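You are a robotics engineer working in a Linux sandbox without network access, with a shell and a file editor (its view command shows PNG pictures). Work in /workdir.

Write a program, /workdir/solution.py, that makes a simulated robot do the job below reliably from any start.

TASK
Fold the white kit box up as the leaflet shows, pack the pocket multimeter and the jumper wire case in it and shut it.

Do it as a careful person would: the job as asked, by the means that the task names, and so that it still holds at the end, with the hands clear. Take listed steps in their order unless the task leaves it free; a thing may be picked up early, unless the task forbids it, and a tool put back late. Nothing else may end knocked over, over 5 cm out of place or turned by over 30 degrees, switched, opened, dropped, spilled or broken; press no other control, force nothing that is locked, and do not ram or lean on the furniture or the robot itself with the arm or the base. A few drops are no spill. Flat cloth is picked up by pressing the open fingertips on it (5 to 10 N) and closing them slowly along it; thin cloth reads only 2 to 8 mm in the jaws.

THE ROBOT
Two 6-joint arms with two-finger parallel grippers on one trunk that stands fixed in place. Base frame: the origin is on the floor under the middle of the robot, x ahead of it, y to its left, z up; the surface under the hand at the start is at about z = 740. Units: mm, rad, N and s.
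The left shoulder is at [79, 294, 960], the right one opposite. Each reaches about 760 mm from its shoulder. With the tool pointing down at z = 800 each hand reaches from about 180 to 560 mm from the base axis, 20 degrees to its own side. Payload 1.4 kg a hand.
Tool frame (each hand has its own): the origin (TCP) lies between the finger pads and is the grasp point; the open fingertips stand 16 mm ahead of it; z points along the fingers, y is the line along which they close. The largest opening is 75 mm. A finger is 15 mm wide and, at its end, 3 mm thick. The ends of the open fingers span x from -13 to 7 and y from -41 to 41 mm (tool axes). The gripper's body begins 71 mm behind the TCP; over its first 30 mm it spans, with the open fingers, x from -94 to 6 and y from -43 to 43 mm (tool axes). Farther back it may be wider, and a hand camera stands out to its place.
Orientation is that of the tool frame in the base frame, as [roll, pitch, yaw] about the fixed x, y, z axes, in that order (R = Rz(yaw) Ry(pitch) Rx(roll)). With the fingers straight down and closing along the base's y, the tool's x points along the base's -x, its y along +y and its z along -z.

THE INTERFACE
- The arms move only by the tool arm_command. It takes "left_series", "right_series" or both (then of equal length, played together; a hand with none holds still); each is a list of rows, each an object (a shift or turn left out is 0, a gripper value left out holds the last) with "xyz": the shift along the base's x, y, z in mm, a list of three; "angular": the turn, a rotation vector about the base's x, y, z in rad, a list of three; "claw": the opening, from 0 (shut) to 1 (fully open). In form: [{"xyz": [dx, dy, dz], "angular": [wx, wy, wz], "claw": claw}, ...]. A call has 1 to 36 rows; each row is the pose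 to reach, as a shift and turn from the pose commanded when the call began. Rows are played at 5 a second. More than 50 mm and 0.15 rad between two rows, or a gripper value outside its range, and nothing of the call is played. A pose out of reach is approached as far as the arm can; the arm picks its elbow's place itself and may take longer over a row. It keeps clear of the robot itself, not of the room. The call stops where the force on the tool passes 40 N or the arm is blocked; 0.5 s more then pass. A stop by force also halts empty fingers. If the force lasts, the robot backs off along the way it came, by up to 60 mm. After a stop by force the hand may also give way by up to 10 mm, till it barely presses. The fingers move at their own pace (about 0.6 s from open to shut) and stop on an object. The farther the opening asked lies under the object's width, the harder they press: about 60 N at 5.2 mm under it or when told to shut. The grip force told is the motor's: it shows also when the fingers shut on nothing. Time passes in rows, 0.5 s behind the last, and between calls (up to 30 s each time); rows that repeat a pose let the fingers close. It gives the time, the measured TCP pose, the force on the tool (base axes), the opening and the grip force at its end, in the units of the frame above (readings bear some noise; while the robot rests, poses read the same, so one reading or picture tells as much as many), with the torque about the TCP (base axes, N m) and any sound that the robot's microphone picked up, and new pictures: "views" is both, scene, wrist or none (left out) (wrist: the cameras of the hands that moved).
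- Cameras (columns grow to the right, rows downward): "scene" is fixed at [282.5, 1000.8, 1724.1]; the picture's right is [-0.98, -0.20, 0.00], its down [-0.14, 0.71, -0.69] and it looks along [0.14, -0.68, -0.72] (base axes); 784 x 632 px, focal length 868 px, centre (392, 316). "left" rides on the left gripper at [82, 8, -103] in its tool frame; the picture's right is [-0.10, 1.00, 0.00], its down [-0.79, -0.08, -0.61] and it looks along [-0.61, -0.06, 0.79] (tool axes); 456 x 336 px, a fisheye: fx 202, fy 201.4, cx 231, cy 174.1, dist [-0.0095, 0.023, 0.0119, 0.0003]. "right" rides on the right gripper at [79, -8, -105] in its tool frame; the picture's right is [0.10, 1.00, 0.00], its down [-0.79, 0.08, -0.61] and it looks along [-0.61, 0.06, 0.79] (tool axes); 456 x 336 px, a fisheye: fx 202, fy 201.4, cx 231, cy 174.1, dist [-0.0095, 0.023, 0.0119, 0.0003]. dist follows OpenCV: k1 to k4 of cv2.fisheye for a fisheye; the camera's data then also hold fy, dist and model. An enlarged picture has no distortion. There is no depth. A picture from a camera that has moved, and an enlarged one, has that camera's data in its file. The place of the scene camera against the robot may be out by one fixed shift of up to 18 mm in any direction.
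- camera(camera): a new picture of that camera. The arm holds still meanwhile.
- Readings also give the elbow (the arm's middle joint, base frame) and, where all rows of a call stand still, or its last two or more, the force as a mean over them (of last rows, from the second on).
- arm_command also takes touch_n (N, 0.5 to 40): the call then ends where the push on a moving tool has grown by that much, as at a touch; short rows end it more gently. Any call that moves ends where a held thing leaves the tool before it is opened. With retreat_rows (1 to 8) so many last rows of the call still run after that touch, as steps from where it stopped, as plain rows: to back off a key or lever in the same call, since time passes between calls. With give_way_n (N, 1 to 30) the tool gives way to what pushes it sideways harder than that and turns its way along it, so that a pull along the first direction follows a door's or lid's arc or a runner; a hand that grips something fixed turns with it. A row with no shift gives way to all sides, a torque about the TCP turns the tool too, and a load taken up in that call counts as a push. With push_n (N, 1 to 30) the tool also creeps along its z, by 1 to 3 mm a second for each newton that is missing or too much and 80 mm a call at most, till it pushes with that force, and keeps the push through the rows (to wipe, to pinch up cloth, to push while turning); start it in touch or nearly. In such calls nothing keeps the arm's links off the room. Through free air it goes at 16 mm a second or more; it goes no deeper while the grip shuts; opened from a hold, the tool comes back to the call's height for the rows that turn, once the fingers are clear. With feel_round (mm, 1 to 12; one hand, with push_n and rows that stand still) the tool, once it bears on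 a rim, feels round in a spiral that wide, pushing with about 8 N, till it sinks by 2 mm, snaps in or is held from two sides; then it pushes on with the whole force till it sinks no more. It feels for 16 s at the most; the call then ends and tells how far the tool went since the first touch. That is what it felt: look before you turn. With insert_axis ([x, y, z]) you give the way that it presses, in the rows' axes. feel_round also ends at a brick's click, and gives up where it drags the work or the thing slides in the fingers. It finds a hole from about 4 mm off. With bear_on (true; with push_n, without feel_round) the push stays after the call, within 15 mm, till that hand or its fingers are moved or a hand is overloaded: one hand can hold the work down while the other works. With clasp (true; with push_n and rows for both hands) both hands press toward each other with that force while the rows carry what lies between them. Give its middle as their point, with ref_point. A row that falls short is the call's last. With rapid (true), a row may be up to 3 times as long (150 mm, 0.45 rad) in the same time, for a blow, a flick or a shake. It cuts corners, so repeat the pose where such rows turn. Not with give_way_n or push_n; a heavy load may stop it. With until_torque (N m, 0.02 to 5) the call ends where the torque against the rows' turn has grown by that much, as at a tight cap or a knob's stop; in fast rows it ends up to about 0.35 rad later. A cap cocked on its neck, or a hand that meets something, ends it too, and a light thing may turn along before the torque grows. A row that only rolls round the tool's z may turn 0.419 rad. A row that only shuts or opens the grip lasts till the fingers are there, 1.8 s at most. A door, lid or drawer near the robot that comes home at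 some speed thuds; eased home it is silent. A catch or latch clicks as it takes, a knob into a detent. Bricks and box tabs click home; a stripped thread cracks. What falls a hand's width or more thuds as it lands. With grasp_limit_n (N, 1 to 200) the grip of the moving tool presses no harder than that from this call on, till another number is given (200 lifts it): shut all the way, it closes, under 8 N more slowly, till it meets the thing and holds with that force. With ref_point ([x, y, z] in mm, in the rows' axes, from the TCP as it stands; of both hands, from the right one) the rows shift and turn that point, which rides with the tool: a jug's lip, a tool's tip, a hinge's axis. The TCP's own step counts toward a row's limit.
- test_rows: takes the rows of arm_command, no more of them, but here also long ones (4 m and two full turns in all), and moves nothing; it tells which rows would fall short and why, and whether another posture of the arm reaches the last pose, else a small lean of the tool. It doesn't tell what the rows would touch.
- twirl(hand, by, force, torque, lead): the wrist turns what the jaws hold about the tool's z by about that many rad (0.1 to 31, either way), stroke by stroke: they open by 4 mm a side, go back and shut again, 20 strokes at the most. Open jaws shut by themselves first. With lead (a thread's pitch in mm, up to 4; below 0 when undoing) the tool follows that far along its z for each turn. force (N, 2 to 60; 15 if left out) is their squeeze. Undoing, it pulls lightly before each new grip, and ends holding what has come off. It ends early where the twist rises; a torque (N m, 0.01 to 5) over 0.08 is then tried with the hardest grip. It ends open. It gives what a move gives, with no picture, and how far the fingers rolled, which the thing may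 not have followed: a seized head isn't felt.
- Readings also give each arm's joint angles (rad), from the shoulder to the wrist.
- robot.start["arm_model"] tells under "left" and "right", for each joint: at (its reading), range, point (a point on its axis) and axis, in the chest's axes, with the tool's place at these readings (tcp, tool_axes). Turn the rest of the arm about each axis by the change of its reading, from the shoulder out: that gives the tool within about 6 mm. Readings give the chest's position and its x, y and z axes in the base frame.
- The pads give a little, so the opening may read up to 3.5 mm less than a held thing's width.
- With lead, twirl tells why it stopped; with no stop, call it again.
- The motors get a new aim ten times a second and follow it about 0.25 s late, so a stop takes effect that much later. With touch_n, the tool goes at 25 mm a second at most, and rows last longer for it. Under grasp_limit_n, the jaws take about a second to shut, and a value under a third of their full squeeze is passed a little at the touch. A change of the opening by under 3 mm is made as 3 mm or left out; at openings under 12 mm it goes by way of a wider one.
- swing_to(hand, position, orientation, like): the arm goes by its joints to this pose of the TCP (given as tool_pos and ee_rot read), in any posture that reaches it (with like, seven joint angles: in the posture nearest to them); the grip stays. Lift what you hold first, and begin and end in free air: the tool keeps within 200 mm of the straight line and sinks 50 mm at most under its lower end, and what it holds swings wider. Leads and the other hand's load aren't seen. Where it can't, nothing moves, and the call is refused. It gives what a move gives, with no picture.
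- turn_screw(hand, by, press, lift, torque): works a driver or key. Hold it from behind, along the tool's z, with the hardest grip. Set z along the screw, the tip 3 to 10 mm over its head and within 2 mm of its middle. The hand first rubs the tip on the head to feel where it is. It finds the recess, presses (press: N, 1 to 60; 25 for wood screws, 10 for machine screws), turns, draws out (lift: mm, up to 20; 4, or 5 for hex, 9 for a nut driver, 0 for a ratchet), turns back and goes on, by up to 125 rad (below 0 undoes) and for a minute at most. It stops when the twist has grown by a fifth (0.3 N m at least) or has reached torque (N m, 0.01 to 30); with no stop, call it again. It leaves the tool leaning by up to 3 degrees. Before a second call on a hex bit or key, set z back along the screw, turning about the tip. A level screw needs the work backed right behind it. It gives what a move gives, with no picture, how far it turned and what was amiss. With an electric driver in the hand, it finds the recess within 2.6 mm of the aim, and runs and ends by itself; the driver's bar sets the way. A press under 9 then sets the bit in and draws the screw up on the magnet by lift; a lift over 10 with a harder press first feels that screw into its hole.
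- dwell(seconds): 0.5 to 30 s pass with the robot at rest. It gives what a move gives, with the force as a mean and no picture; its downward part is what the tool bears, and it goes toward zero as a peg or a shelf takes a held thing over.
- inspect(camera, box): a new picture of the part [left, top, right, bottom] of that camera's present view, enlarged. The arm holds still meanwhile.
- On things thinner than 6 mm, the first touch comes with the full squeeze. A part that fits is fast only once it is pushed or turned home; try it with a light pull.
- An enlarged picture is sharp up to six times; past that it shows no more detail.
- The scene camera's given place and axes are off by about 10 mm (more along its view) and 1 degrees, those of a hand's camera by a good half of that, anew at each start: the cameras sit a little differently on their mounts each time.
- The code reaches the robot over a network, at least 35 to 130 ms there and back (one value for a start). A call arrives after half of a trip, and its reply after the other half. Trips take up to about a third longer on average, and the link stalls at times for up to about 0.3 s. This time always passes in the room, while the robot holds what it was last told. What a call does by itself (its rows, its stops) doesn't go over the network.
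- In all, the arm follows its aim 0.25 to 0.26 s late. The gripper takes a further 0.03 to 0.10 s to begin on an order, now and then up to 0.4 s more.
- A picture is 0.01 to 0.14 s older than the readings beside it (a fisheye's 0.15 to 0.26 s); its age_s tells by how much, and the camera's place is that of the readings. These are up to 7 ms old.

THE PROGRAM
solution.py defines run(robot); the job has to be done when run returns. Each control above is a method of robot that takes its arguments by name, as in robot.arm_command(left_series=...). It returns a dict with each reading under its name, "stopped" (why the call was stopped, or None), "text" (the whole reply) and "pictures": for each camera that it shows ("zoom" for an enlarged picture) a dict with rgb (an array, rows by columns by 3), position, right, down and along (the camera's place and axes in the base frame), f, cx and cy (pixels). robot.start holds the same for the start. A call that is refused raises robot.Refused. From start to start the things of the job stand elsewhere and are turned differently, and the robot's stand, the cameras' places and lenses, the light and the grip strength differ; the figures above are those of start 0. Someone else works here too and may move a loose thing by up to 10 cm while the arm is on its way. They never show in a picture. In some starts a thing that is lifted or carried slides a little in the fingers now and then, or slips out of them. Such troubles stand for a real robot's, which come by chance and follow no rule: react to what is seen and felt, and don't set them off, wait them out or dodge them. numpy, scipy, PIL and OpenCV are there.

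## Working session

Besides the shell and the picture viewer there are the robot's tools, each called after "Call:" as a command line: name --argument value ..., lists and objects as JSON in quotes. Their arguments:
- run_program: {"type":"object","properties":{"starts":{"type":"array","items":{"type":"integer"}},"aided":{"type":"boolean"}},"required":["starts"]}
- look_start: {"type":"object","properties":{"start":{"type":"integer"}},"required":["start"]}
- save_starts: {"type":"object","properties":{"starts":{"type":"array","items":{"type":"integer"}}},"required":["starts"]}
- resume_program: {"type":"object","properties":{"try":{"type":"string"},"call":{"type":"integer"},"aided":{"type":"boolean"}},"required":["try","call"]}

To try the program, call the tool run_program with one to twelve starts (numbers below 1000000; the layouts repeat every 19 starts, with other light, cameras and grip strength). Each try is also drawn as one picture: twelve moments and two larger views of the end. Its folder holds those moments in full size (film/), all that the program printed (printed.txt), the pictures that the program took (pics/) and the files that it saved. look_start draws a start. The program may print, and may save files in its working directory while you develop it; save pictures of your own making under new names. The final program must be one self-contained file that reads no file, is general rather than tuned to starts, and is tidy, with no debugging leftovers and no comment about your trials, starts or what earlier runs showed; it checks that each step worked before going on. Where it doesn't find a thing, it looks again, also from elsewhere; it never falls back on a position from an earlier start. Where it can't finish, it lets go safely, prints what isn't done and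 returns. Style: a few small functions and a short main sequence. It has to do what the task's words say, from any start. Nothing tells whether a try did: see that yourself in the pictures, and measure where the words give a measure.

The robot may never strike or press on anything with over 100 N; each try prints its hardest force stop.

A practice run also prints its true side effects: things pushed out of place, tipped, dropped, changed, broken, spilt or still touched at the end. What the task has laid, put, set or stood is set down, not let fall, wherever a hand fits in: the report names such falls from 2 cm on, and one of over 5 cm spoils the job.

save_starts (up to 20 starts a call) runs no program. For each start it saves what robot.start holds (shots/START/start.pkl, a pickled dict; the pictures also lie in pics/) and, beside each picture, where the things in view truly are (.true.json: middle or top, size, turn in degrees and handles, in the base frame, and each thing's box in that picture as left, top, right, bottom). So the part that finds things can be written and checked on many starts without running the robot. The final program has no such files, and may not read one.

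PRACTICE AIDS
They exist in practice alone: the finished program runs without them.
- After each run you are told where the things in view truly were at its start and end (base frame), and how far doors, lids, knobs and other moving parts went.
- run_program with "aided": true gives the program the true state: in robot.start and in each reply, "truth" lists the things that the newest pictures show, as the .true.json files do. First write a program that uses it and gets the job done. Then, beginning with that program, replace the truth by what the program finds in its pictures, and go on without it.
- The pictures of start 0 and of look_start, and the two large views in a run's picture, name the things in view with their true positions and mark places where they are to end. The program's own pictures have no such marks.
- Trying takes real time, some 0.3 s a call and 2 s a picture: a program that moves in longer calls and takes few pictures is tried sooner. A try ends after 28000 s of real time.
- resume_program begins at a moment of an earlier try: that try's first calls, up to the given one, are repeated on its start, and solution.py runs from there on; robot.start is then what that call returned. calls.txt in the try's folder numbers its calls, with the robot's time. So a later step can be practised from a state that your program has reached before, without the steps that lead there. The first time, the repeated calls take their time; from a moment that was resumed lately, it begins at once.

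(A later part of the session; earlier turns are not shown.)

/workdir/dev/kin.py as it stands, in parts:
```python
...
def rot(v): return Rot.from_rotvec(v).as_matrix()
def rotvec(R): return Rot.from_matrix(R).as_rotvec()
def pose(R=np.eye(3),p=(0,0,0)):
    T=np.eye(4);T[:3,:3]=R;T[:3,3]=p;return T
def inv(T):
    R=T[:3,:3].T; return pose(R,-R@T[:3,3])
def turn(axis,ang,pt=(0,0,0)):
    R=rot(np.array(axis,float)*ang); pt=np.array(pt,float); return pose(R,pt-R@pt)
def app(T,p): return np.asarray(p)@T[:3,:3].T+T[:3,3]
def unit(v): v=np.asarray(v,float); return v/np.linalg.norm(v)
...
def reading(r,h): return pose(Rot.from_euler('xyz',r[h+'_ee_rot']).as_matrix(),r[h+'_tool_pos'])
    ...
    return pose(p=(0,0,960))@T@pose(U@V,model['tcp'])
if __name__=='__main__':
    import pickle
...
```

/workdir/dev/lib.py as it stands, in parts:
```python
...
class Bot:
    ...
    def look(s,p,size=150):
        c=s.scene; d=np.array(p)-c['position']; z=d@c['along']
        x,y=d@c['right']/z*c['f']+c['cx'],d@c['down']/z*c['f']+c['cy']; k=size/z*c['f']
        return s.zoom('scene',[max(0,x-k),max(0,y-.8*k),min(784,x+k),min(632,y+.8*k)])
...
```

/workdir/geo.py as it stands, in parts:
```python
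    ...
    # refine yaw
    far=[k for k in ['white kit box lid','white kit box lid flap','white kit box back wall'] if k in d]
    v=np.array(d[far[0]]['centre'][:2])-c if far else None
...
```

View /workdir/m.png

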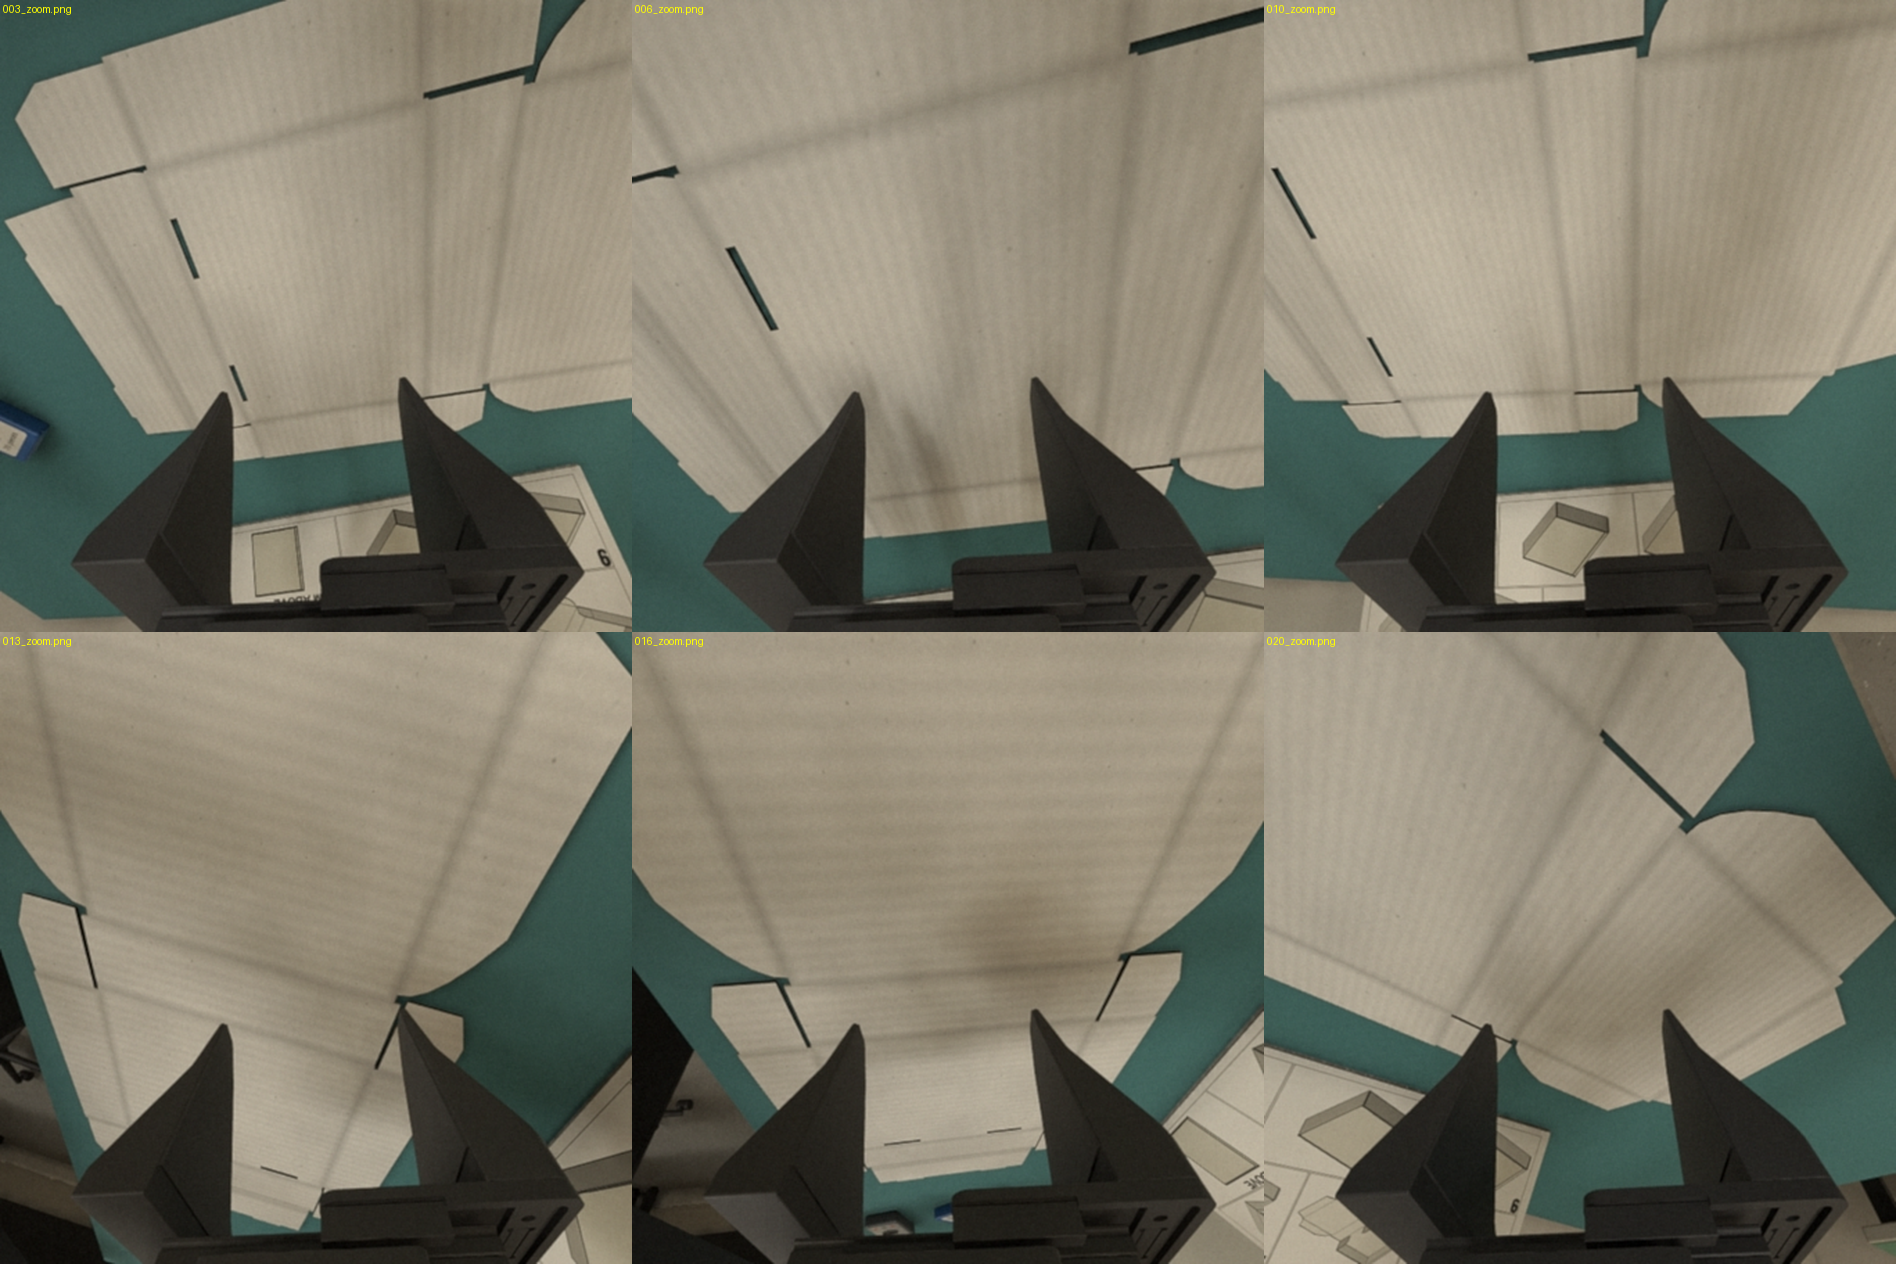

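```bash
cd /workdir/dev; cat > model.py <<'EOF'
import numpy as np
from kin import *
TH=3.0
def sym(half): return half+[(-u,v) for u,v in half[::-1]]
def mir(p): return [(-u,v) for u,v in p[::-1]]
SIDE=[(96.6,-78.2),(143.6,-78.2),(143.6,78.2),(96.6,78.2)]
FEAR=[(98.6,-78.2),(98.6,-136.6),(131.2,-136.6),(141.8,-117.0),(141.8,-78.2)]
BEAR=[(99.6,78.2),(141.8,78.2),(141.8,112.5),(131.2,131.4),(99.6,131.4)]
WING=[(91.8,135),(98,136.7),(106,142),(113,149.5),(122,163.5),(128.6,177),(128.6,260.5),(91.8,275.3)]
# name: parent, axis, pivot, outline
PANELS={
'base':(None,None,None,sym([(96.6,-81.6),(96.6,81.6)])),
'right side':('base',(0,-1,0),(96.6,0),SIDE),'left side':('base',(0,1,0),(-96.6,0),mir(SIDE)),
'right front ear':('right side',(-1,0,0),(0,-78.2),FEAR),'left front ear':('left side',(-1,0,0),(0,-78.2),mir(FEAR)),
'right back ear':('right side',(1,0,0),(0,78.2),BEAR),'left back ear':('left side',(1,0,0),(0,78.2),mir(BEAR)),
'front wall':('base',(-1,0,0),(0,-81.6),sym([(97,-128.5),(97,-81.6)])),
'wall top':('front wall',(-1,0,0),(0,-128.5),sym([(93,-135.3),(93,-128.5)])),
'inner wall':('wall top',(-1,0,0),(0,-135.3),sym([(35.5,-179),(37,-182),(69,-182),(70.5,-179),(89.7,-179),(92.8,-135.3)])),
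'back wall':('base',(1,0,0),(0,81.6),sym([(96.4,81.6),(96.4,128.7)])),
'lid':('back wall',(1,0,0),(0,128.7),sym([(91.8,128.7),(91.8,281.7)])),
'right lid wing':('lid',(0,-1,0),(91.8,0),WING),'left lid wing':('lid',(0,1,0),(-91.8,0),mir(WING)),
'lid flap':('lid',(1,0,0),(0,281.7),sym([(86.5,281.7),(75,320)])),
}
SLOT=[(35,-77),(71,-77),(71,-72.5),(35,-72.5)]
def frames(ang):
    F={}
    for k,(par,ax,pv,_) in PANELS.items():
        F[k]=np.eye(4) if par is None else F[par]@turn(ax,np.radians(ang.get(k,0)),(*pv,TH/2))
    return F
def inside(poly,q):
    poly=np.array(poly);a=poly[None];b=np.roll(poly,-1,0)[None];x=q[:,0,None];y=q[:,1,None]
    with np.errstate(all='ignore'):
        c=((a[...,1]>y)!=(b[...,1]>y))&(x<(b[...,0]-a[...,0])*(y-a[...,1])/(b[...,1]-a[...,1])+a[...,0])
    return c.sum(1)%2==1
def edges(step=4):
    """free-edge samples: panel name, point, outward normal, edge id"""
    out=[]
    polys=[(k,v[3],1) for k,v in PANELS.items()]+[('base',SLOT,-1),('base',mir(SLOT),-1)]
    for k,poly,sg in polys:
        P=np.array(poly,float);Q=np.roll(P,-1,0)
        area=np.sum(P[:,0]*Q[:,1]-P[:,1]*Q[:,0])
        for j,(a,b) in enumerate(zip(P,Q)):
            L=np.linalg.norm(b-a);t=(b-a)/L;n=np.array([t[1],-t[0]])*np.sign(area)*sg
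            m=max(1,int((L-2)/step))
            for s in (np.arange(m)+.5)/m:
                p=a+t*(1+s*(L-2))
                if sg>0 and any(inside(v[3],(p+n*.3)[None])[0] for v in PANELS.values()): continue
                out.append((k,p,n,(k,j,sg)))
    return out
EOF
cat > fit0.py <<'EOF'
import pickle,cv2,sys
from model import *
from scipy.ndimage import map_coordinates
from scipy.optimize import least_squares
np.set_printoptions(suppress=True,precision=2,linewidth=200)
E=edges(3)
P=np.array([[*e[1],TH] for e in E]);N=np.array([[*e[2],0] for e in E])
def campose(c):
    U,_,V=np.linalg.svd(np.stack([c['right'],c['down'],c['along']],1)); return pose(U@V,c['position'])
def proj(c,q):
    if c.get('model')=='fisheye':
        r=np.hypot(q[:,0],q[:,1]);t=np.arctan2(r,q[:,2]);k=c['dist'];td=t*(1+k[0]*t**2+k[1]*t**4+k[2]*t**6+k[3]*t**8)
        return np.stack([c['f']*q[:,0]/r*td+c['cx'],c['fy']*q[:,1]/r*td+c['cy']],1)
    return np.stack([c['f']*q[:,0]/q[:,2]+c['cx'],c['f']*q[:,1]/q[:,2]+c['cy']],1)
def fit(c,M,ranges=(40,25,12,6,4,3),off=-.5):
    im=cv2.GaussianBlur(c['rgb'].astype('f4'),(0,0),.8); g=im[...,0]; h,w=g.shape
    chroma=(im[...,1]-im[...,0])/(im[...,1]+im[...,0]+1)
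    for R in ranges:
        q=app(M,P);p=proj(c,q);tn=proj(c,app(M,P+np.cross(N,[0,0,1])))-p
        n=np.stack([tn[:,1],-tn[:,0]],1);n/=np.linalg.norm(n,axis=1)[:,None]
        sc=np.sum((proj(c,app(M,P+N))-p)*n,1); n*=np.sign(sc)[:,None]; sc=abs(sc)
        s=np.arange(-R-3,R+3.01,.5)
        xy=p[:,None]+n[:,None]*s[None,:,None]+off
        ok=(q[:,2]>20)&(xy[...,0].min(1)>0)&(xy[...,0].max(1)<w-1)&(xy[...,1].min(1)>0)&(xy[...,1].max(1)<h-1)
        v=map_coordinates(g,[xy[...,1],xy[...,0]],order=1); ch=map_coordinates(chroma,[xy[...,1],xy[...,0]],order=1)
        d=(v[:,:-2]-v[:,2:]); d[:,:5]=0;d[:,-5:]=0
        if R>5:
            d=d*(np.roll(ch,-8,1)[:,1:-1]>0.05)
        k=np.clip(np.argmax(d*np.exp(-.5*(s[1:-1]/R)**2*.5),1),1,d.shape[1]-2);i=np.arange(len(k))
        a,b,cc=d[i,k-1],d[i,k],d[i,k+1]
        e=s[k+1]+.5*np.clip(.5*(a-cc)/np.minimum(a-2*b+cc,-1e-6),-.5,.5)
        ok&=(b>12)
        tgt=(p+n*e[:,None])[ok];nn=n[ok]
        def res(x): return np.sum((proj(c,app(pose(rot(x[:3]),x[3:])@M,P[ok]))-tgt)*nn,1)
        if ok.sum()<20: return M,None
        x=least_squares(lambda x:np.r_[res(x),x[:3]*5,x[3:]*.02],np.zeros(6),loss='cauchy',f_scale=max(.4,R/8),x_scale=[.01]*3+[1]*3).x
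        r=res(x);M=pose(rot(x[:3]),x[3:])@M
    return M,(np.where(ok)[0],-r/sc[ok],r,sc[ok])
def draw(c,M):
    im=c['rgb'][...,::-1].copy();q=app(M,P)
    for p in proj(c,q[q[:,2]>20]):
        if np.abs(p).max()<2000: cv2.circle(im,tuple(np.round(p-.5).astype(int)),1,(0,0,255),-1)
    return im
if __name__=='__main__':
    D=pickle.load(open('../runs/005_start15/data.pkl','rb'))
    B=pose(rot([0,0,np.radians(4.7)]),[408,105,740])
    from collections import defaultdict
    acc=defaultdict(list);ims=[]
    for d in D:
        c=d['zoom'];C=campose(c)
        M,info=fit(c,inv(C)@B)
        if info is None: print('fail');continue
        M2,info2=fit(d['pic'],inv(campose(d['pic']))@C@M,(4,3,2))
        Ct=B@inv(M); Ct2=B@inv(M2); T=reading(d['r'],d['h']); Tt=Ct@inv(C)@T; Tt2=Ct2@inv(campose(d['pic']))@T
        d['Tt']=Tt;d['Tt2']=Tt2; d['n']=len(info[0])
        print(d['h'],len(info[0]),np.median(abs(info[2])).round(2),'dp',Tt[:3,3]-T[:3,3],'dR',np.degrees(rotvec(Tt[:3,:3]@T[:3,:3].T)),'| fish',Tt2[:3,3]-Tt[:3,3],np.degrees(rotvec(Tt2[:3,:3]@Tt[:3,:3].T)),np.median(abs(info2[2])).round(2))
        for i,e,s in zip(info[0],info[1],info[3]):
            if s>1.3: acc[E[i][3]].append(e)
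        ims.append(draw(c,M))
    for k,v in acc.items(): print(k,len(v),np.round(np.median(v),2),end='; ')
    cv2.imwrite('../m.png',np.vstack([np.hstack([cv2.resize(i,(400,400),interpolation=cv2.INTER_AREA) for i in ims[k:k+4]]) for k in (0,4,14,18)]))
    pickle.dump(D,open('d5.pkl','wb'))
    print({k:v for k,v in D[0]['zoom'].items() if k!='rgb'},{k:v for k,v in D[0]['pic'].items() if k!='rgb'})
EOF
python3 fit0.py
```

```text
left 427 0.23 dp [-3.81  3.02 -0.88] dR [ 0.26  0.09 -5.02] | fish [-0.41  0.83 -0.01] [-0.23 -0.1  -0.05] 0.26
left 185 0.13 dp [-3.63  3.3  -0.2 ] dR [ 0.15  0.24 -5.09] | fish [-0.34  0.46 -0.18] [-0.18 -0.12 -0.07] 0.25
left 333 0.26 dp [-5.09  1.49 -0.05] dR [ 0.23 -0.16 -5.02] | fish [0.34 1.21 0.01] [-0.2   0.09 -0.17] 0.29
left 353 0.34 dp [ 5.02  3.15 -1.89] dR [-2.25  0.28 -4.39] | fish [0.67 0.91 0.29] [ 0.02 -0.11 -0.31] 0.32
left 390 0.21 dp [4.15 0.68 1.3 ] dR [ 0.28 -0.53 -5.13] | fish [ 0.22  0.25 -0.32] [-0.16  0.02  0.07] 0.31
left 287 0.29 dp [-7.8   0.01 -0.84] dR [ 0.33  0.64 -5.63] | fish [ 0.15 -2.04  0.72] [0.2  0.13 0.02] 0.32
left 174 0.29 dp [3.83 2.15 0.29] dR [-0.63  2.49 -4.93] | fish [ 0.64 -0.71 -0.4 ] [0.42 0.29 0.16] 0.3
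left 466 0.29 dp [ 0.85  2.67 -0.3 ] dR [ 1.29  0.47 -5.59] | fish [0.01 0.28 0.13] [-0.09 -0.03  0.01] 0.25
left 366 0.23 dp [ 0.4   5.23 -0.95] dR [ 2.07 -0.2  -5.07] | fish [-0.7  -0.28 -1.42] [-0.25 -0.47  0.27] 0.22
left 256 0.22 dp [-5.1   0.66  0.39] dR [-1.16  1.4  -5.26] | fish [-0.24 -0.07  0.09] [ 0.1  -0.1  -0.18] 0.19
left 294 0.27 dp [ 4.63  4.5  -2.3 ] dR [-0.52 -0.25 -5.05] | fish [-1.16  0.67  0.64] [-0.03 -0.28  0.28] 0.22
left 243 0.2 dp [-4.41 -1.45  3.46] dR [-1.65 -2.03 -4.56] | fish [-0.19  0.12 -0.5 ] [-0.14 -0.1  -0.15] 0.27
left 242 0.29 dp [-3.84  1.28  0.32] dR [-0.7  -1.11 -4.74] | fish [ 0.48  1.14 -0.1 ] [-0.28  0.2  -0.02] 0.17
left 205 0.23 dp [-5.48 -0.16  0.8 ] dR [-1.16 -1.03 -5.52] | fish [ 0.8   0.19 -0.45] [ 0.05 -0.02 -0.28] 0.25
right 158 0.26 dp [  4.59 -45.93 -78.87] dR [-1.41 -6.45  5.94] | fish [-3.42 -1.94 -2.21] [ 0.53 -1.04  0.74] 0.45
right 335 0.42 dp [ 3.94 -6.    3.7 ] dR [-1.81  1.9   2.67] | fish [-1.46  0.18 -1.66] [-0.57 -0.13 -0.16] 0.26
right 531 0.27 dp [  4.02 -16.39  -7.61] dR [-4.78  1.61  1.74] | fish [-0.72  0.01  0.74] [-0.07  0.08 -0.14] 0.24
right 308 0.23 dp [-4.29 -4.34 -3.13] dR [-2.58  3.4   2.23] | fish [-0.61  0.4   1.97] [-0.19  0.14  0.07] 0.2
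right 317 0.33 dp [-0.66 -2.67 -5.  ] dR [-0.89  2.7   2.54] | fish [-2.47  2.98  0.89] [-0.95 -0.58 -0.21] 0.23
right 306 0.19 dp [ -1.2   -6.56 -12.96] dR [-3.62  2.31  1.96] | fish [-0.5   0.07  0.16] [ 0.01 -0.15  0.12] 0.17
right 174 0.14 dp [-5.52 -4.15 -7.53] dR [-1.74  2.66  2.73] | fish [-0.47 -0.08  0.09] [-0.11 -0.45  0.09] 0.12
right 364 0.19 dp [-4.08 -1.57 -6.21] dR [-2.69  3.1   2.17] | fish [-0.51  1.46 -0.36] [-0.14 -0.09 -0.45] 0.19
right 268 0.18 dp [-2.31 -4.1  -5.79] dR [-2.35  3.1   2.08] | fish [-0.48  1.26  0.58] [-0.4  -0.31  0.16] 0.22
right 442 0.2 dp [  1.11 -13.52  -8.48] dR [-3.88  2.48  1.95] | fish [-0.84  0.22 -0.17] [ 0.02 -0.11 -0.13] 0.18
right 521 0.23 dp [ -0.31 -10.22  -1.31] dR [-2.94  2.39  2.03] | fish [0.66 0.06 1.24] [-0.16  0.21  0.07] 0.22
right 496 0.4 dp [  7.42 -18.62  -8.41] dR [-5.11  1.11  1.87] | fish [-0.66  0.32  0.  ] [-0.16  0.06 -0.17] 0.33
right 407 0.18 dp [-3.3  -8.82 -1.12] dR [-3.12  3.54  2.16] | fish [-1.89  0.41 -0.92] [ 0.01 -0.38 -0.32] 0.19
right 517 0.2 dp [-2.01 -3.04  3.85] dR [-1.37  2.63  2.23] | fish [-0.1   0.81  0.27] [-0.09 -0.03 -0.07] 0.18
('base', 2, 1) 11 0.19; ('left side', 0, 1) 5 0.02; ('left side', 1, 1) 185 -0.1; ('left front ear', 0, 1) 64 -1.01; ('left front ear', 1, 1) 33 -0.86; ('left front ear', 3, 1) 117 -0.19; ('left back ear', 0, 1) 21 1.58; ('left back ear', 4, 1) 122 0.1; ('front wall', 2, 1) 97 -0.02; ('wall top', 2, 1) 6 0.01; ('inner wall', 6, 1) 88 0.12; ('inner wall', 8, 1) 5 -0.56; ('back wall', 1, 1) 4 0.29; ('back wall', 2, 1) 111 0.05; ('lid', 2, 1) 22 0.85; ('left lid wing', 3, 1) 21 0.08; ('left lid wing', 4, 1) 11 -0.33; ('left lid wing', 5, 1) 12 0.1; ('left lid wing', 6, 1) 6 -0.51; ('base', 1, -1) 6 0.15; ('base', 0, -1) 75 0.19; ('base', 2, -1) 75 0.11; ('base',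 3, -1) 8 -0.44; ('right back ear', 2, 1) 6 -0.19; ('left back ear', 1, 1) 37 0.7; ('right lid wing', 4, 1) 4 -0.05; ('right lid wing', 5, 1) 48 0.94; ('left lid wing', 1, 1) 101 1.23; ('left lid wing', 2, 1) 21 0.26; ('left back ear', 2, 1) 13 -0.14; ('lid flap', 2, 1) 19 -0.22; ('lid', 0, 1) 2 -0.13; ('lid', 1, 1) 3 0.63; ('right lid wing', 6, 1) 12 0.08; ('lid flap', 0, 1) 12 -0.16; ('lid flap', 1, 1) 74 -0.01; ('left lid wing', 0, 1) 9 0.29; ('right side', 2, 1) 2 1.97; ('right side', 1, 1) 5 0.2; ('inner wall', 9, 1) 47 -0.02; ('inner wall', 10, 1) 5 0.21; ('inner wall', 11, 1) 73 0.03; ('left front ear', 2, 1) 30 0.64; ('front wall', 3, 1) 5 0.46; ('inner wall', 7, 1) 20 0.03; ('right front ear', 1, 1) 10 0.52; ('inner wall', 0, 1) 1 0.02; ('inner wall', 1, 1) 10 -0.03; ('inner wall', 2, 1) 1 -0.18; ('inner wall', 3, 1) 5 -0.01; {'position': array([325.5, 106.8, 981.5]), 'right': array([ 0.02,  1.  , -0.  ]), 'down': array([ 0.79, -0.01,  0.62]), 'along': array([ 0.62, -0.02, -0.79]), 'f': 238.7, 'cx': 227.8, 'cy': 299.7, 'age_s': 0.232} {'position': array([325.5, 106.9, 981.7]), 'right': array([ 0.02,  1.  , -0.  ]), 'down': array([ 0.79, -0.01,  0.62]), 'along': array([ 0.62, -0.01, -0.79]), 'f': 202.0, 'cx': 231.0, 'cy': 174.1, 'fy': 201.4, 'dist': array([-0.01,  0.02,  0.01,  0.  ]), 'model': 'fisheye', 'age_s': 0.228}
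```

View /workdir/m.png

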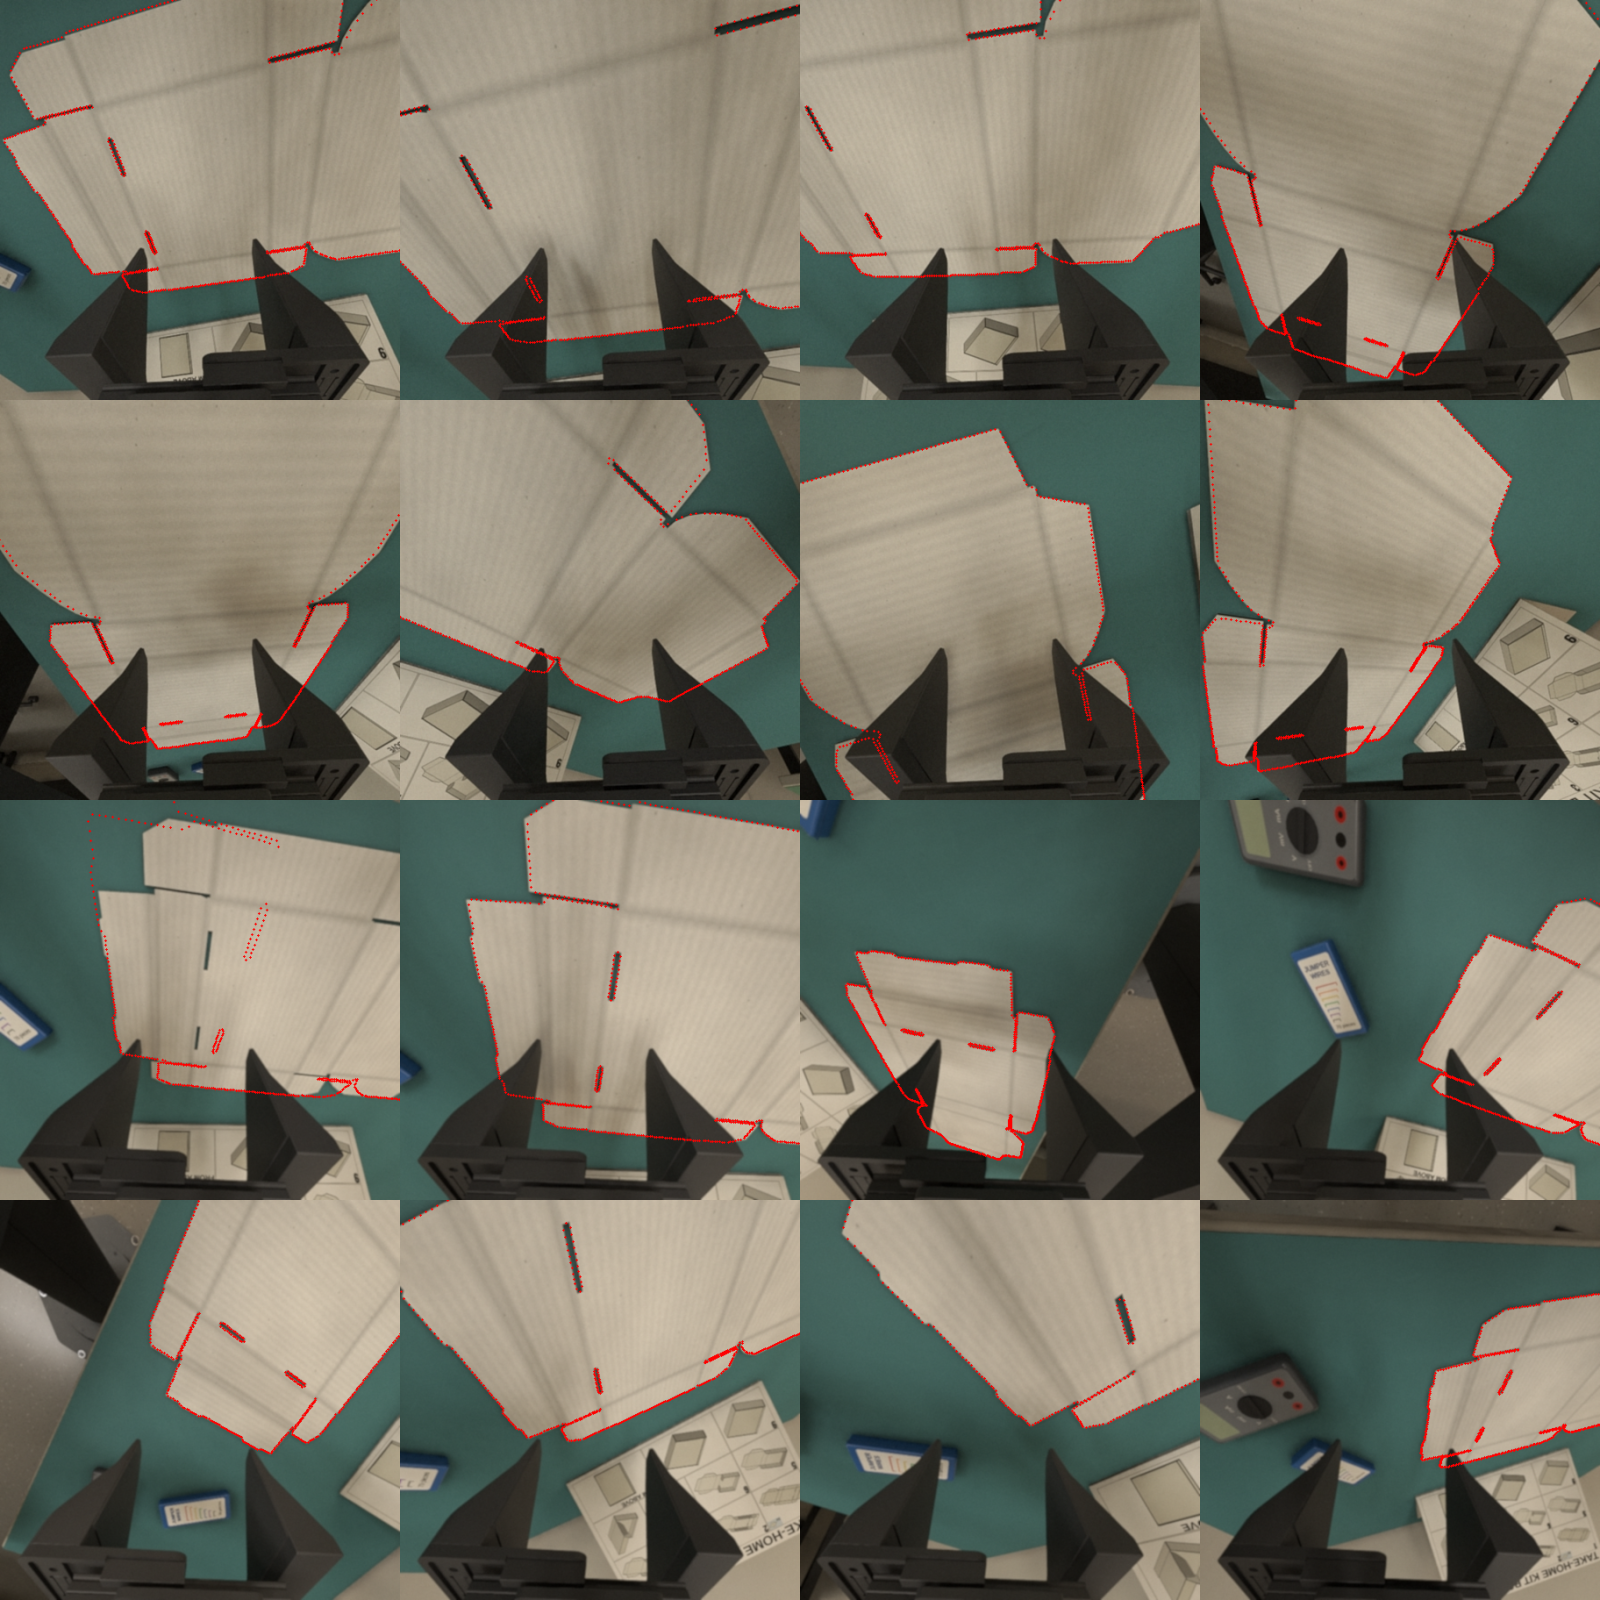

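```bash
cd /workdir/dev; cat > refine.py <<'EOF'
import pickle,json,cv2,model,fit0
from fit0 import *
from collections import defaultdict
D=pickle.load(open('d5.pkl','rb'))
B=pose(rot([0,0,np.radians(4.7)]),[408,105,740])
V=[]
for i,d in enumerate(D):
    if i==14: continue
    c=d['zoom'];C=campose(c);T=reading(d['r'],d['h'])
    V.append([c,inv(d['Tt']@inv(T)@C)@B])
for n in ['007','008','009','010']:
    c={k:(np.array(v) if isinstance(v,list) else v) for k,v in json.load(open(f'../runs/003_start15/pics/{n}_zoom.json')).items()}
    c['rgb']=cv2.imread(f'../runs/003_start15/pics/{n}_zoom.png')[...,::-1]
    M=inv(campose(c))@B@pose(p=[-22,14.5,0]) if n=='007' else V[-1][1]
    V.append([c,fit(c,M,(12,8,4,3))[0]])
def setup():
    fit0.E=model.edges(2.5);fit0.P=np.array([[*e[1],TH] for e in fit0.E]);fit0.N=np.array([[*e[2],0] for e in fit0.E])
setup()
acc=defaultdict(list)
for v in V:
    v[1],info=fit(v[0],v[1],(6,4,3))
    print(np.median(abs(info[2])).round(2),end=' ')
    for i,e,s in zip(info[0],info[1],info[3]):
        if s>1.2:
            E=fit0.E[i];p=E[1]+E[2]*e
            k,j,sg=E[3]
            poly=PANELS[k][3] if sg>0 else SLOT
            if E[1][0]<0:
                p=p*[-1,1]; j=(len(poly)-2-j)%len(poly)
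            acc[(k.replace('left','right'),j,sg)].append((*p,e))
print()
for k in sorted(acc):
    A=np.array(acc[k]);poly=np.array(PANELS[k[0]][3] if k[2]>0 else SLOT,float)
    a,b=poly[k[1]],poly[(k[1]+1)%len(poly)];t=unit(b-a);s=(A[:,:2]-a)@t/np.linalg.norm(b-a)
    print(k,a,b,len(A),[np.round(np.median(A[(s>=q)&(s<q+.25),2]),1).item() if np.sum((s>=q)&(s<q+.25))>1 else None for q in (0,.25,.5,.75)])
c,M=V[-3]
S=8;us=np.arange(20,150,1/S);vs=np.arange(-190,-60,1/S);Vv,U=np.meshgrid(vs,us)
p=proj(c,app(M,np.stack([U,Vv,0*U+3],-1).reshape(-1,3))).reshape(*U.shape,2)-.5
o=cv2.remap(c['rgb'][...,::-1].copy(),p[...,0].astype('f4'),p[...,1].astype('f4'),cv2.INTER_CUBIC)
for q in fit0.P: cv2.circle(o,(int((q[1]+190)*S),int((q[0]-20)*S)),1,(0,0,255),-1)
cv2.imwrite('../m.png',o)
EOF
python3 refine.py
```

```text
0.23 0.16 0.27 0.34 0.21 0.25 0.29 0.3 0.23 0.23 0.26 0.19 0.28 0.24 0.41 0.26 0.26 0.32 0.21 0.12 0.21 0.21 0.2 0.22 0.36 0.19 0.21 0.45 0.16 0.25 0.29 
('back wall', 0, 1) [96.4 81.6] [ 96.4 128.7] 221 [0.1, 0.1, 0.1, 0.1]
('back wall', 1, 1) [ 96.4 128.7] [-96.4 128.7] 9 [0.6, None, None, None]
('base', 0, -1) [ 35. -77.] [ 71. -77.] 157 [0.2, 0.2, 0.2, 0.3]
('base', 0, 1) [ 96.6 -81.6] [96.6 81.6] 21 [-0.3, None, None, 0.5]
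('base', 1, -1) [ 71. -77.] [ 71.  -72.5] 14 [None, None, 0.2, None]
('base', 2, -1) [ 71.  -72.5] [ 35.  -72.5] 158 [0.0, 0.0, 0.0, -0.0]
('base', 3, -1) [ 35.  -72.5] [ 35. -77.] 11 [None, None, -0.4, None]
('front wall', 0, 1) [  97.  -128.5] [ 97.  -81.6] 186 [0.0, 0.0, 0.0, -0.0]
('front wall', 3, 1) [ -97.  -128.5] [  97.  -128.5] 9 [None, None, None, 0.1]
('inner wall', 0, 1) [  35.5 -179. ] [  37. -182.] 11 [None, 0.6, 0.0, None]
('inner wall', 1, 1) [  37. -182.] [  69. -182.] 142 [-0.0, -0.0, -0.0, -0.0]
('inner wall', 2, 1) [  69. -182.] [  70.5 -179. ] 9 [None, -0.8, -0.5, None]
('inner wall', 3, 1) [  70.5 -179. ] [  89.7 -179. ] 61 [-0.0, -0.0, -0.0, -0.0]
('inner wall', 4, 1) [  89.7 -179. ] [  92.8 -135.3] 173 [0.1, 0.1, 0.1, 0.1]
('inner wall', 11, 1) [ -35.5 -179. ] [  35.5 -179. ] 168 [None, None, 0.0, 0.0]
('lid', 0, 1) [ 91.8 128.7] [ 91.8 281.7] 40 [0.9, None, None, 0.6]
('lid', 1, 1) [ 91.8 281.7] [-91.8 281.7] 13 [0.4, None, None, None]
('lid flap', 0, 1) [ 86.5 281.7] [ 75. 320.] 116 [0.0, -0.0, -0.0, -0.1]
('lid flap', 1, 1) [ 75. 320.] [-75. 320.] 206 [-0.0, 0.0, -0.0, None]
('right back ear', 1, 1) [141.8  78.2] [141.8 112.5] 55 [-0.3, -0.2, -0.2, -0.3]
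('right back ear', 2, 1) [141.8 112.5] [131.2 131.4] 90 [-0.2, 0.2, 0.1, 0.5]
('right back ear', 3, 1) [131.2 131.4] [ 99.6 131.4] 69 [1.1, 1.1, 0.9, 1.1]
('right back ear', 4, 1) [ 99.6 131.4] [99.6 78.2] 234 [0.1, 0.1, 0.1, 0.1]
('right front ear', 0, 1) [ 98.6 -78.2] [  98.6 -136.6] 238 [-0.2, -0.2, -0.2, -0.1]
('right front ear', 1, 1) [  98.6 -136.6] [ 131.2 -136.6] 100 [0.5, 0.5, 0.5, 0.5]
('right front ear', 2, 1) [ 131.2 -136.6] [ 141.8 -117. ] 84 [-0.0, -0.2, -0.5, -0.7]
('right front ear', 3, 1) [ 141.8 -117. ] [141.8 -78.2] 150 [-0.5, -0.4, -0.3, -0.3]
('right lid wing', 0, 1) [ 91.8 135. ] [ 98.  136.7] 11 [None, 0.6, 0.5, None]
('right lid wing', 1, 1) [ 98.  136.7] [106. 142.] 30 [1.0, None, 1.2, 1.1]
('right lid wing', 2, 1) [106. 142.] [113.  149.5] 30 [0.6, -0.3, 1.1, 0.5]
('right lid wing', 3, 1) [113.  149.5] [122.  163.5] 51 [0.8, 0.9, 0.8, 0.3]
('right lid wing', 4, 1) [122.  163.5] [128.6 177. ] 54 [0.4, 0.5, 0.3, 0.5]
('right lid wing', 5, 1) [128.6 177. ] [128.6 260.5] 278 [1.4, 1.3, 1.3, 1.3]
('right lid wing', 6, 1) [128.6 260.5] [ 91.8 275.3] 85 [-0.1, -0.1, -0.1, -0.0]
('right side', 1, 1) [143.6 -78.2] [143.6  78.2] 554 [-0.2, -0.1, -0.1, -0.1]
('right side', 2, 1) [143.6  78.2] [96.6 78.2] 12 [None, None, None, 0.8]
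('wall top', 0, 1) [  93.  -135.3] [  93.  -128.5] 10 [None, None, -0.1, None]
```

```bash
cd /workdir/dev; python3 - <<'EOF'
s=open('model.py').read()
import re
s=s.replace("SIDE=[(96.6,-78.2),(143.6,-78.2),(143.6,78.2),(96.6,78.2)]","SIDE=[(96.6,-78.2),(143.5,-78.2),(143.5,78.2),(96.6,78.2)]")
s=re.sub(r"FEAR=\[.*","FEAR=[(98.8,-78.2),(98.8,-137.1),(131.0,-137.1),(141.4,-116.5),(141.4,-78.2)]",s,count=1)
s=re.sub(r"BEAR=\[.*","BEAR=[(99.5,78.2),(141.5,78.2),(141.5,112.7),(131.2,132.4),(99.5,132.4)]",s,count=1)
s=re.sub(r"WING=\[.*","WING=[(91.8,134.8),(98.3,136),(106.7,141.2),(113.6,149),(122.4,163.3),(129.9,178.5),(129.9,259.9),(91.8,275.3)]",s,count=1)
s=s.replace("sym([(91.8,128.7),(91.8,281.7)])","sym([(92.5,128.7),(92.5,281.7)])")
s=s.replace("SLOT=[(35,-77),(71,-77),(71,-72.5),(35,-72.5)]","SLOT=[(34.7,-76.8),(70.9,-76.8),(70.9,-72.5),(34.7,-72.5)]")
open('model.py','w').write(s)
EOF
cat > cal.py <<'EOF'
import pickle
from fit0 import *
D=pickle.load(open('d5.pkl','rb'))
st=pickle.load(open('../shots/15/start.pkl','rb'))
B=pose(rot([0,0,np.radians(4.7)]),[408,105,740])
for h in ('left','right'):
    S=[]
    for i,d in enumerate(D):
        if d['h']!=h or i==14: continue
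        c=d['zoom'];C=campose(c);T=reading(d['r'],h)
        M,info=fit(c,inv(d['Tt']@inv(T)@C)@B,(6,4,3,3))
        ii=info[0]; p=proj(c,app(M,P[ii]));tn=proj(c,app(M,P[ii]+np.cross(N[ii],[0,0,1])))-p
        n=np.stack([tn[:,1],-tn[:,0]],1);n/=np.linalg.norm(n,axis=1)[:,None]
        k=abs(info[2])<1
        J=np.stack([np.sum((proj(c,app(pose(rot(x[:3]),x[3:])@M,P[ii]))-p)*n,1)[k]/1e-4 for x in np.eye(6)*1e-4],1)
        W=np.linalg.cholesky(J.T@J/len(J)*20/.3**2).T
        q=np.array(d['r'][h+'_joint angles'])[[0,1,3,4,5,6]]
        S.append((q,T,inv(T)@C,M,W,np.median(abs(info[2])),d))
    m=st['arm_model'][h]
    def tool(x,q,T,mode):
        dq=x[:6].copy()
        if mode>0:
            dq[1]+=x[12]*(np.sin(q[1])*.8+np.sin(q[1]+q[2]-.24)*.5); dq[2]+=x[13]*np.sin(q[1]+q[2]-.24); dq[3]+=x[14]*np.sin(q[1]+q[2]+q[3])
        return fk(m,q+dq)@inv(fk(m,q))@T
    for mode in (0,1):
        def res(x,raw=False):
            out=[]
            for q,T,X,M,W,_,_ in S:
                Ct=tool(x,q,T,mode)@X@pose(rot(x[6:9]),x[9:12])
                Dl=inv(Ct)@B@inv(M)
                e=np.r_[rotvec(Dl[:3,:3]),Dl[:3,3]]
                if raw:
                    Tm=B@inv(M)@inv(X@pose(rot(x[6:9]),x[9:12])); Tp=tool(x,q,T,mode)
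                    print('  ',Tm[:3,3]-Tp[:3,3],np.degrees(rotvec(Tm[:3,:3]@Tp[:3,:3].T)),np.linalg.norm(W@e).round(1),round(_['r']['time_s']),' dTCP',Tp[:3,3]-T[:3,3],q)
                cov=np.linalg.inv(W.T@W)+np.diag([.003**2]*3+[.5**2]*3)
                out.append(np.linalg.solve(np.linalg.cholesky(cov),e))
            return np.r_[np.concatenate(out),x[:6]/.05,x[6:9]/.01,x[9:12]/5,x[12:]/.02]
        r=least_squares(res,np.zeros(15),x_scale=[.01]*9+[1]*3+[.01]*3)
        x=r.x;print(h,mode,r.cost.round(1),'dq',np.degrees(x[:6]),'cam',np.degrees(x[6:9]),x[9:12],np.degrees(x[12:]))
    res(x,True)
    print([round(s[5],2) for s in S])
EOF
python3 cal.py
```

```text
left 0 87.1 dq [ 0.04  0.5  -0.45  0.28 -0.65 -5.03] cam [-0.24  0.02  0.27] [ 0.97 -2.34 -3.26] [0. 0. 0.]
left 1 79.3 dq [ 0.05  0.46 -0.13  0.46 -0.68 -5.01] cam [-0.24  0.07  0.29] [ 1.19 -2.94 -2.72] [ 0.01 -0.54  0.78]
   [ 0.82  0.41 -1.02] [0.46 0.12 0.18] 24.6 3  dTCP [-0.57  1.45 -0.11] [0.45 0.68 1.33 1.13 1.57 0.53]
   [ 0.39 -0.08 -0.52] [ 0.4  -0.13  0.08] 17.3 4  dTCP [-0.77  1.55 -0.56] [0.45 0.81 1.48 0.85 1.57 0.53]
   [-0.67 -0.37 -0.17] [0.18 0.14 0.1 ] 15.2 5  dTCP [-0.3   1.41 -0.21] [0.2  0.55 1.56 0.96 1.53 0.37]
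   [0.53 0.37 0.4 ] [-0.26  0.18  0.34] 13.5 8  dTCP [ 3.94 -0.92 -1.81] [ 0.21  0.89  1.25  1.18  1.51 -0.9 ]
   [-0.13 -0.71  1.25] [0.19 0.01 0.06] 10.3 10  dTCP [ 3.29 -1.41 -0.41] [ 0.22  0.31  2.19  0.45  1.43 -1.08]
   [-0.77 -1.51  0.31] [-0.13  0.02 -0.29] 17.3 14  dTCP [-2.87  0.29 -0.3 ] [0.15 0.27 2.08 0.62 1.67 1.02]
   [-0.48  0.46 -0.08] [-0.35  0.45  0.28] 25.9 19  dTCP [ 3.54 -2.16 -1.68] [ 0.36  0.61  1.98  0.52  2.02 -1.21]
   [-0.32 -1.44 -0.99] [-0.24 -0.13 -0.46] 30.0 21  dTCP [2.34 0.18 0.37] [ 0.2   0.04  2.38  0.31  1.71 -0.68]
   [ 1.05  0.29 -0.79] [ 0.56 -0.05  0.06] 23.1 23  dTCP [ 0.9   1.28 -0.18] [0.7  0.24 2.07 0.5  1.67 0.05]
   [ 0.23 -0.47 -0.35] [-0.49 -0.3  -0.2 ] 19.2 26  dTCP [-1.41  0.64  0.55] [0.1  0.44 1.96 0.81 1.88 0.76]
   [ 2.32  0.88 -1.  ] [0.76 0.1  0.1 ] 42.1 29  dTCP [ 2.1  -0.08 -1.42] [ 0.53  1.07  0.81  1.31  1.38 -0.43]
   [ 0.37 -0.61  0.89] [ 0.18 -0.22 -0.09] 16.1 33  dTCP [-1.93  0.17  0.14] [0.08 0.89 1.53 1.01 1.14 1.03]
   [ 1.02  0.39 -0.02] [ 0.21 -0.06  0.18] 18.0 36  dTCP [-1.03  1.28 -0.68] [0.14 1.07 0.88 1.32 1.39 0.48]
   [ 0.04 -0.55  0.41] [-0.4  -0.27 -0.34] 17.7 37  dTCP [-1.74  0.56 -0.37] [-0.14  0.66  1.78  0.77  1.43  0.7 ]
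[np.float64(0.29), np.float64(0.12), np.float64(0.23), np.float64(0.24), np.float64(0.19), np.float64(0.21), np.float64(0.17), np.float64(0.25), np.float64(0.18), np.float64(0.21), np.float64(0.17), np.float64(0.16), np.float64(0.25), np.float64(0.22)]
right 0 540.0 dq [-1.16  2.22 -2.56  3.6   0.17 -3.37] cam [ 0.85  0.08 -0.03] [ 5.33 -0.9  -2.26] [0. 0. 0.]
right 1 359.8 dq [-1.14  4.34 -3.3   3.43  0.19 -3.39] cam [ 0.76  0.05 -0.04] [ 5.23 -1.4  -2.52] [-2.27  0.4   1.52]
   [5.6  2.56 3.32] [-0.18 -0.38  0.31] 121.9 42  dTCP [  3.35 -12.91   0.25] [0.72 1.08 0.88 1.17 1.57 0.66]
   [ 3.16 -3.93  0.27] [ 0.32 -0.02 -0.01] 33.7 46  dTCP [ 5.73 -8.04 -6.05] [ 0.91  0.21  2.16  0.38  1.68 -0.64]
   [ 0.41  3.68 -0.8 ] [-0.18  0.1   0.16] 24.8 48  dTCP [  1.61 -11.53  -1.31] [0.51 0.57 1.42 1.05 1.7  0.22]
   [-3.64 -0.59 -2.07] [-0.1   0.19  0.16] 52.9 52  dTCP [ 1.01 -8.24 -4.72] [0.39 0.31 1.79 0.92 1.32 1.49]
   [-0.73 -0.74 -0.74] [ 0.16 -0.3   0.03] 6.5 54  dTCP [  3.03 -11.58 -12.84] [0.59 0.39 1.91 0.21 1.51 0.92]
   [-3.4   1.52 -1.71] [0.39 0.15 0.17] 66.8 56  dTCP [ -0.26 -12.28  -4.74] [0.53 0.69 1.47 0.78 1.79 1.27]
   [1.25 2.61 0.22] [ 0.37 -1.    0.08] 55.4 58  dTCP [-0.78 -9.26 -7.51] [ 0.34 -0.09  2.44  0.32  1.4   0.49]
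   [-0.57 -0.21 -1.13] [-0.13 -0.44 -0.19] 11.6 60  dTCP [  0.55 -10.41  -4.46] [0.5  0.32 1.79 0.83 1.62 0.94]
   [ 2.16 -0.71  3.06] [0.16 0.51 0.21] 27.9 63  dTCP [  4.38 -10.05  -9.47] [ 0.62  0.44  2.08  0.12  1.4  -0.59]
   [-0.71  2.87  0.86] [-0.52  0.53 -0.21] 19.3 65  dTCP [ 4.46 -7.71 -2.55] [ 0.58  0.4   1.56  1.12  1.41 -1.14]
   [ 3.38 -5.11  0.09] [-0.03  0.25  0.24] 84.8 67  dTCP [ 7.71 -8.28 -6.17] [ 1.03  0.55  1.84  0.35  1.81 -0.71]
   [0.62 1.27 0.86] [-0.41  0.59 -0.04] 13.8 69  dTCP [  2.83 -11.07  -2.16] [ 0.56  0.52  1.47  1.    1.58 -0.09]
   [0.07 3.25 1.34] [-0.89  0.61 -0.09] 26.4 71  dTCP [ 3.69 -8.96 -0.67] [0.36 0.59 1.48 1.2  1.2  0.02]
[np.float64(0.39), np.float64(0.24), np.float64(0.19), np.float64(0.26), np.float64(0.14), np.float64(0.12), np.float64(0.15), np.float64(0.1), np.float64(0.19), np.float64(0.17), np.float64(0.25), np.float64(0.16), np.float64(0.16)]
```

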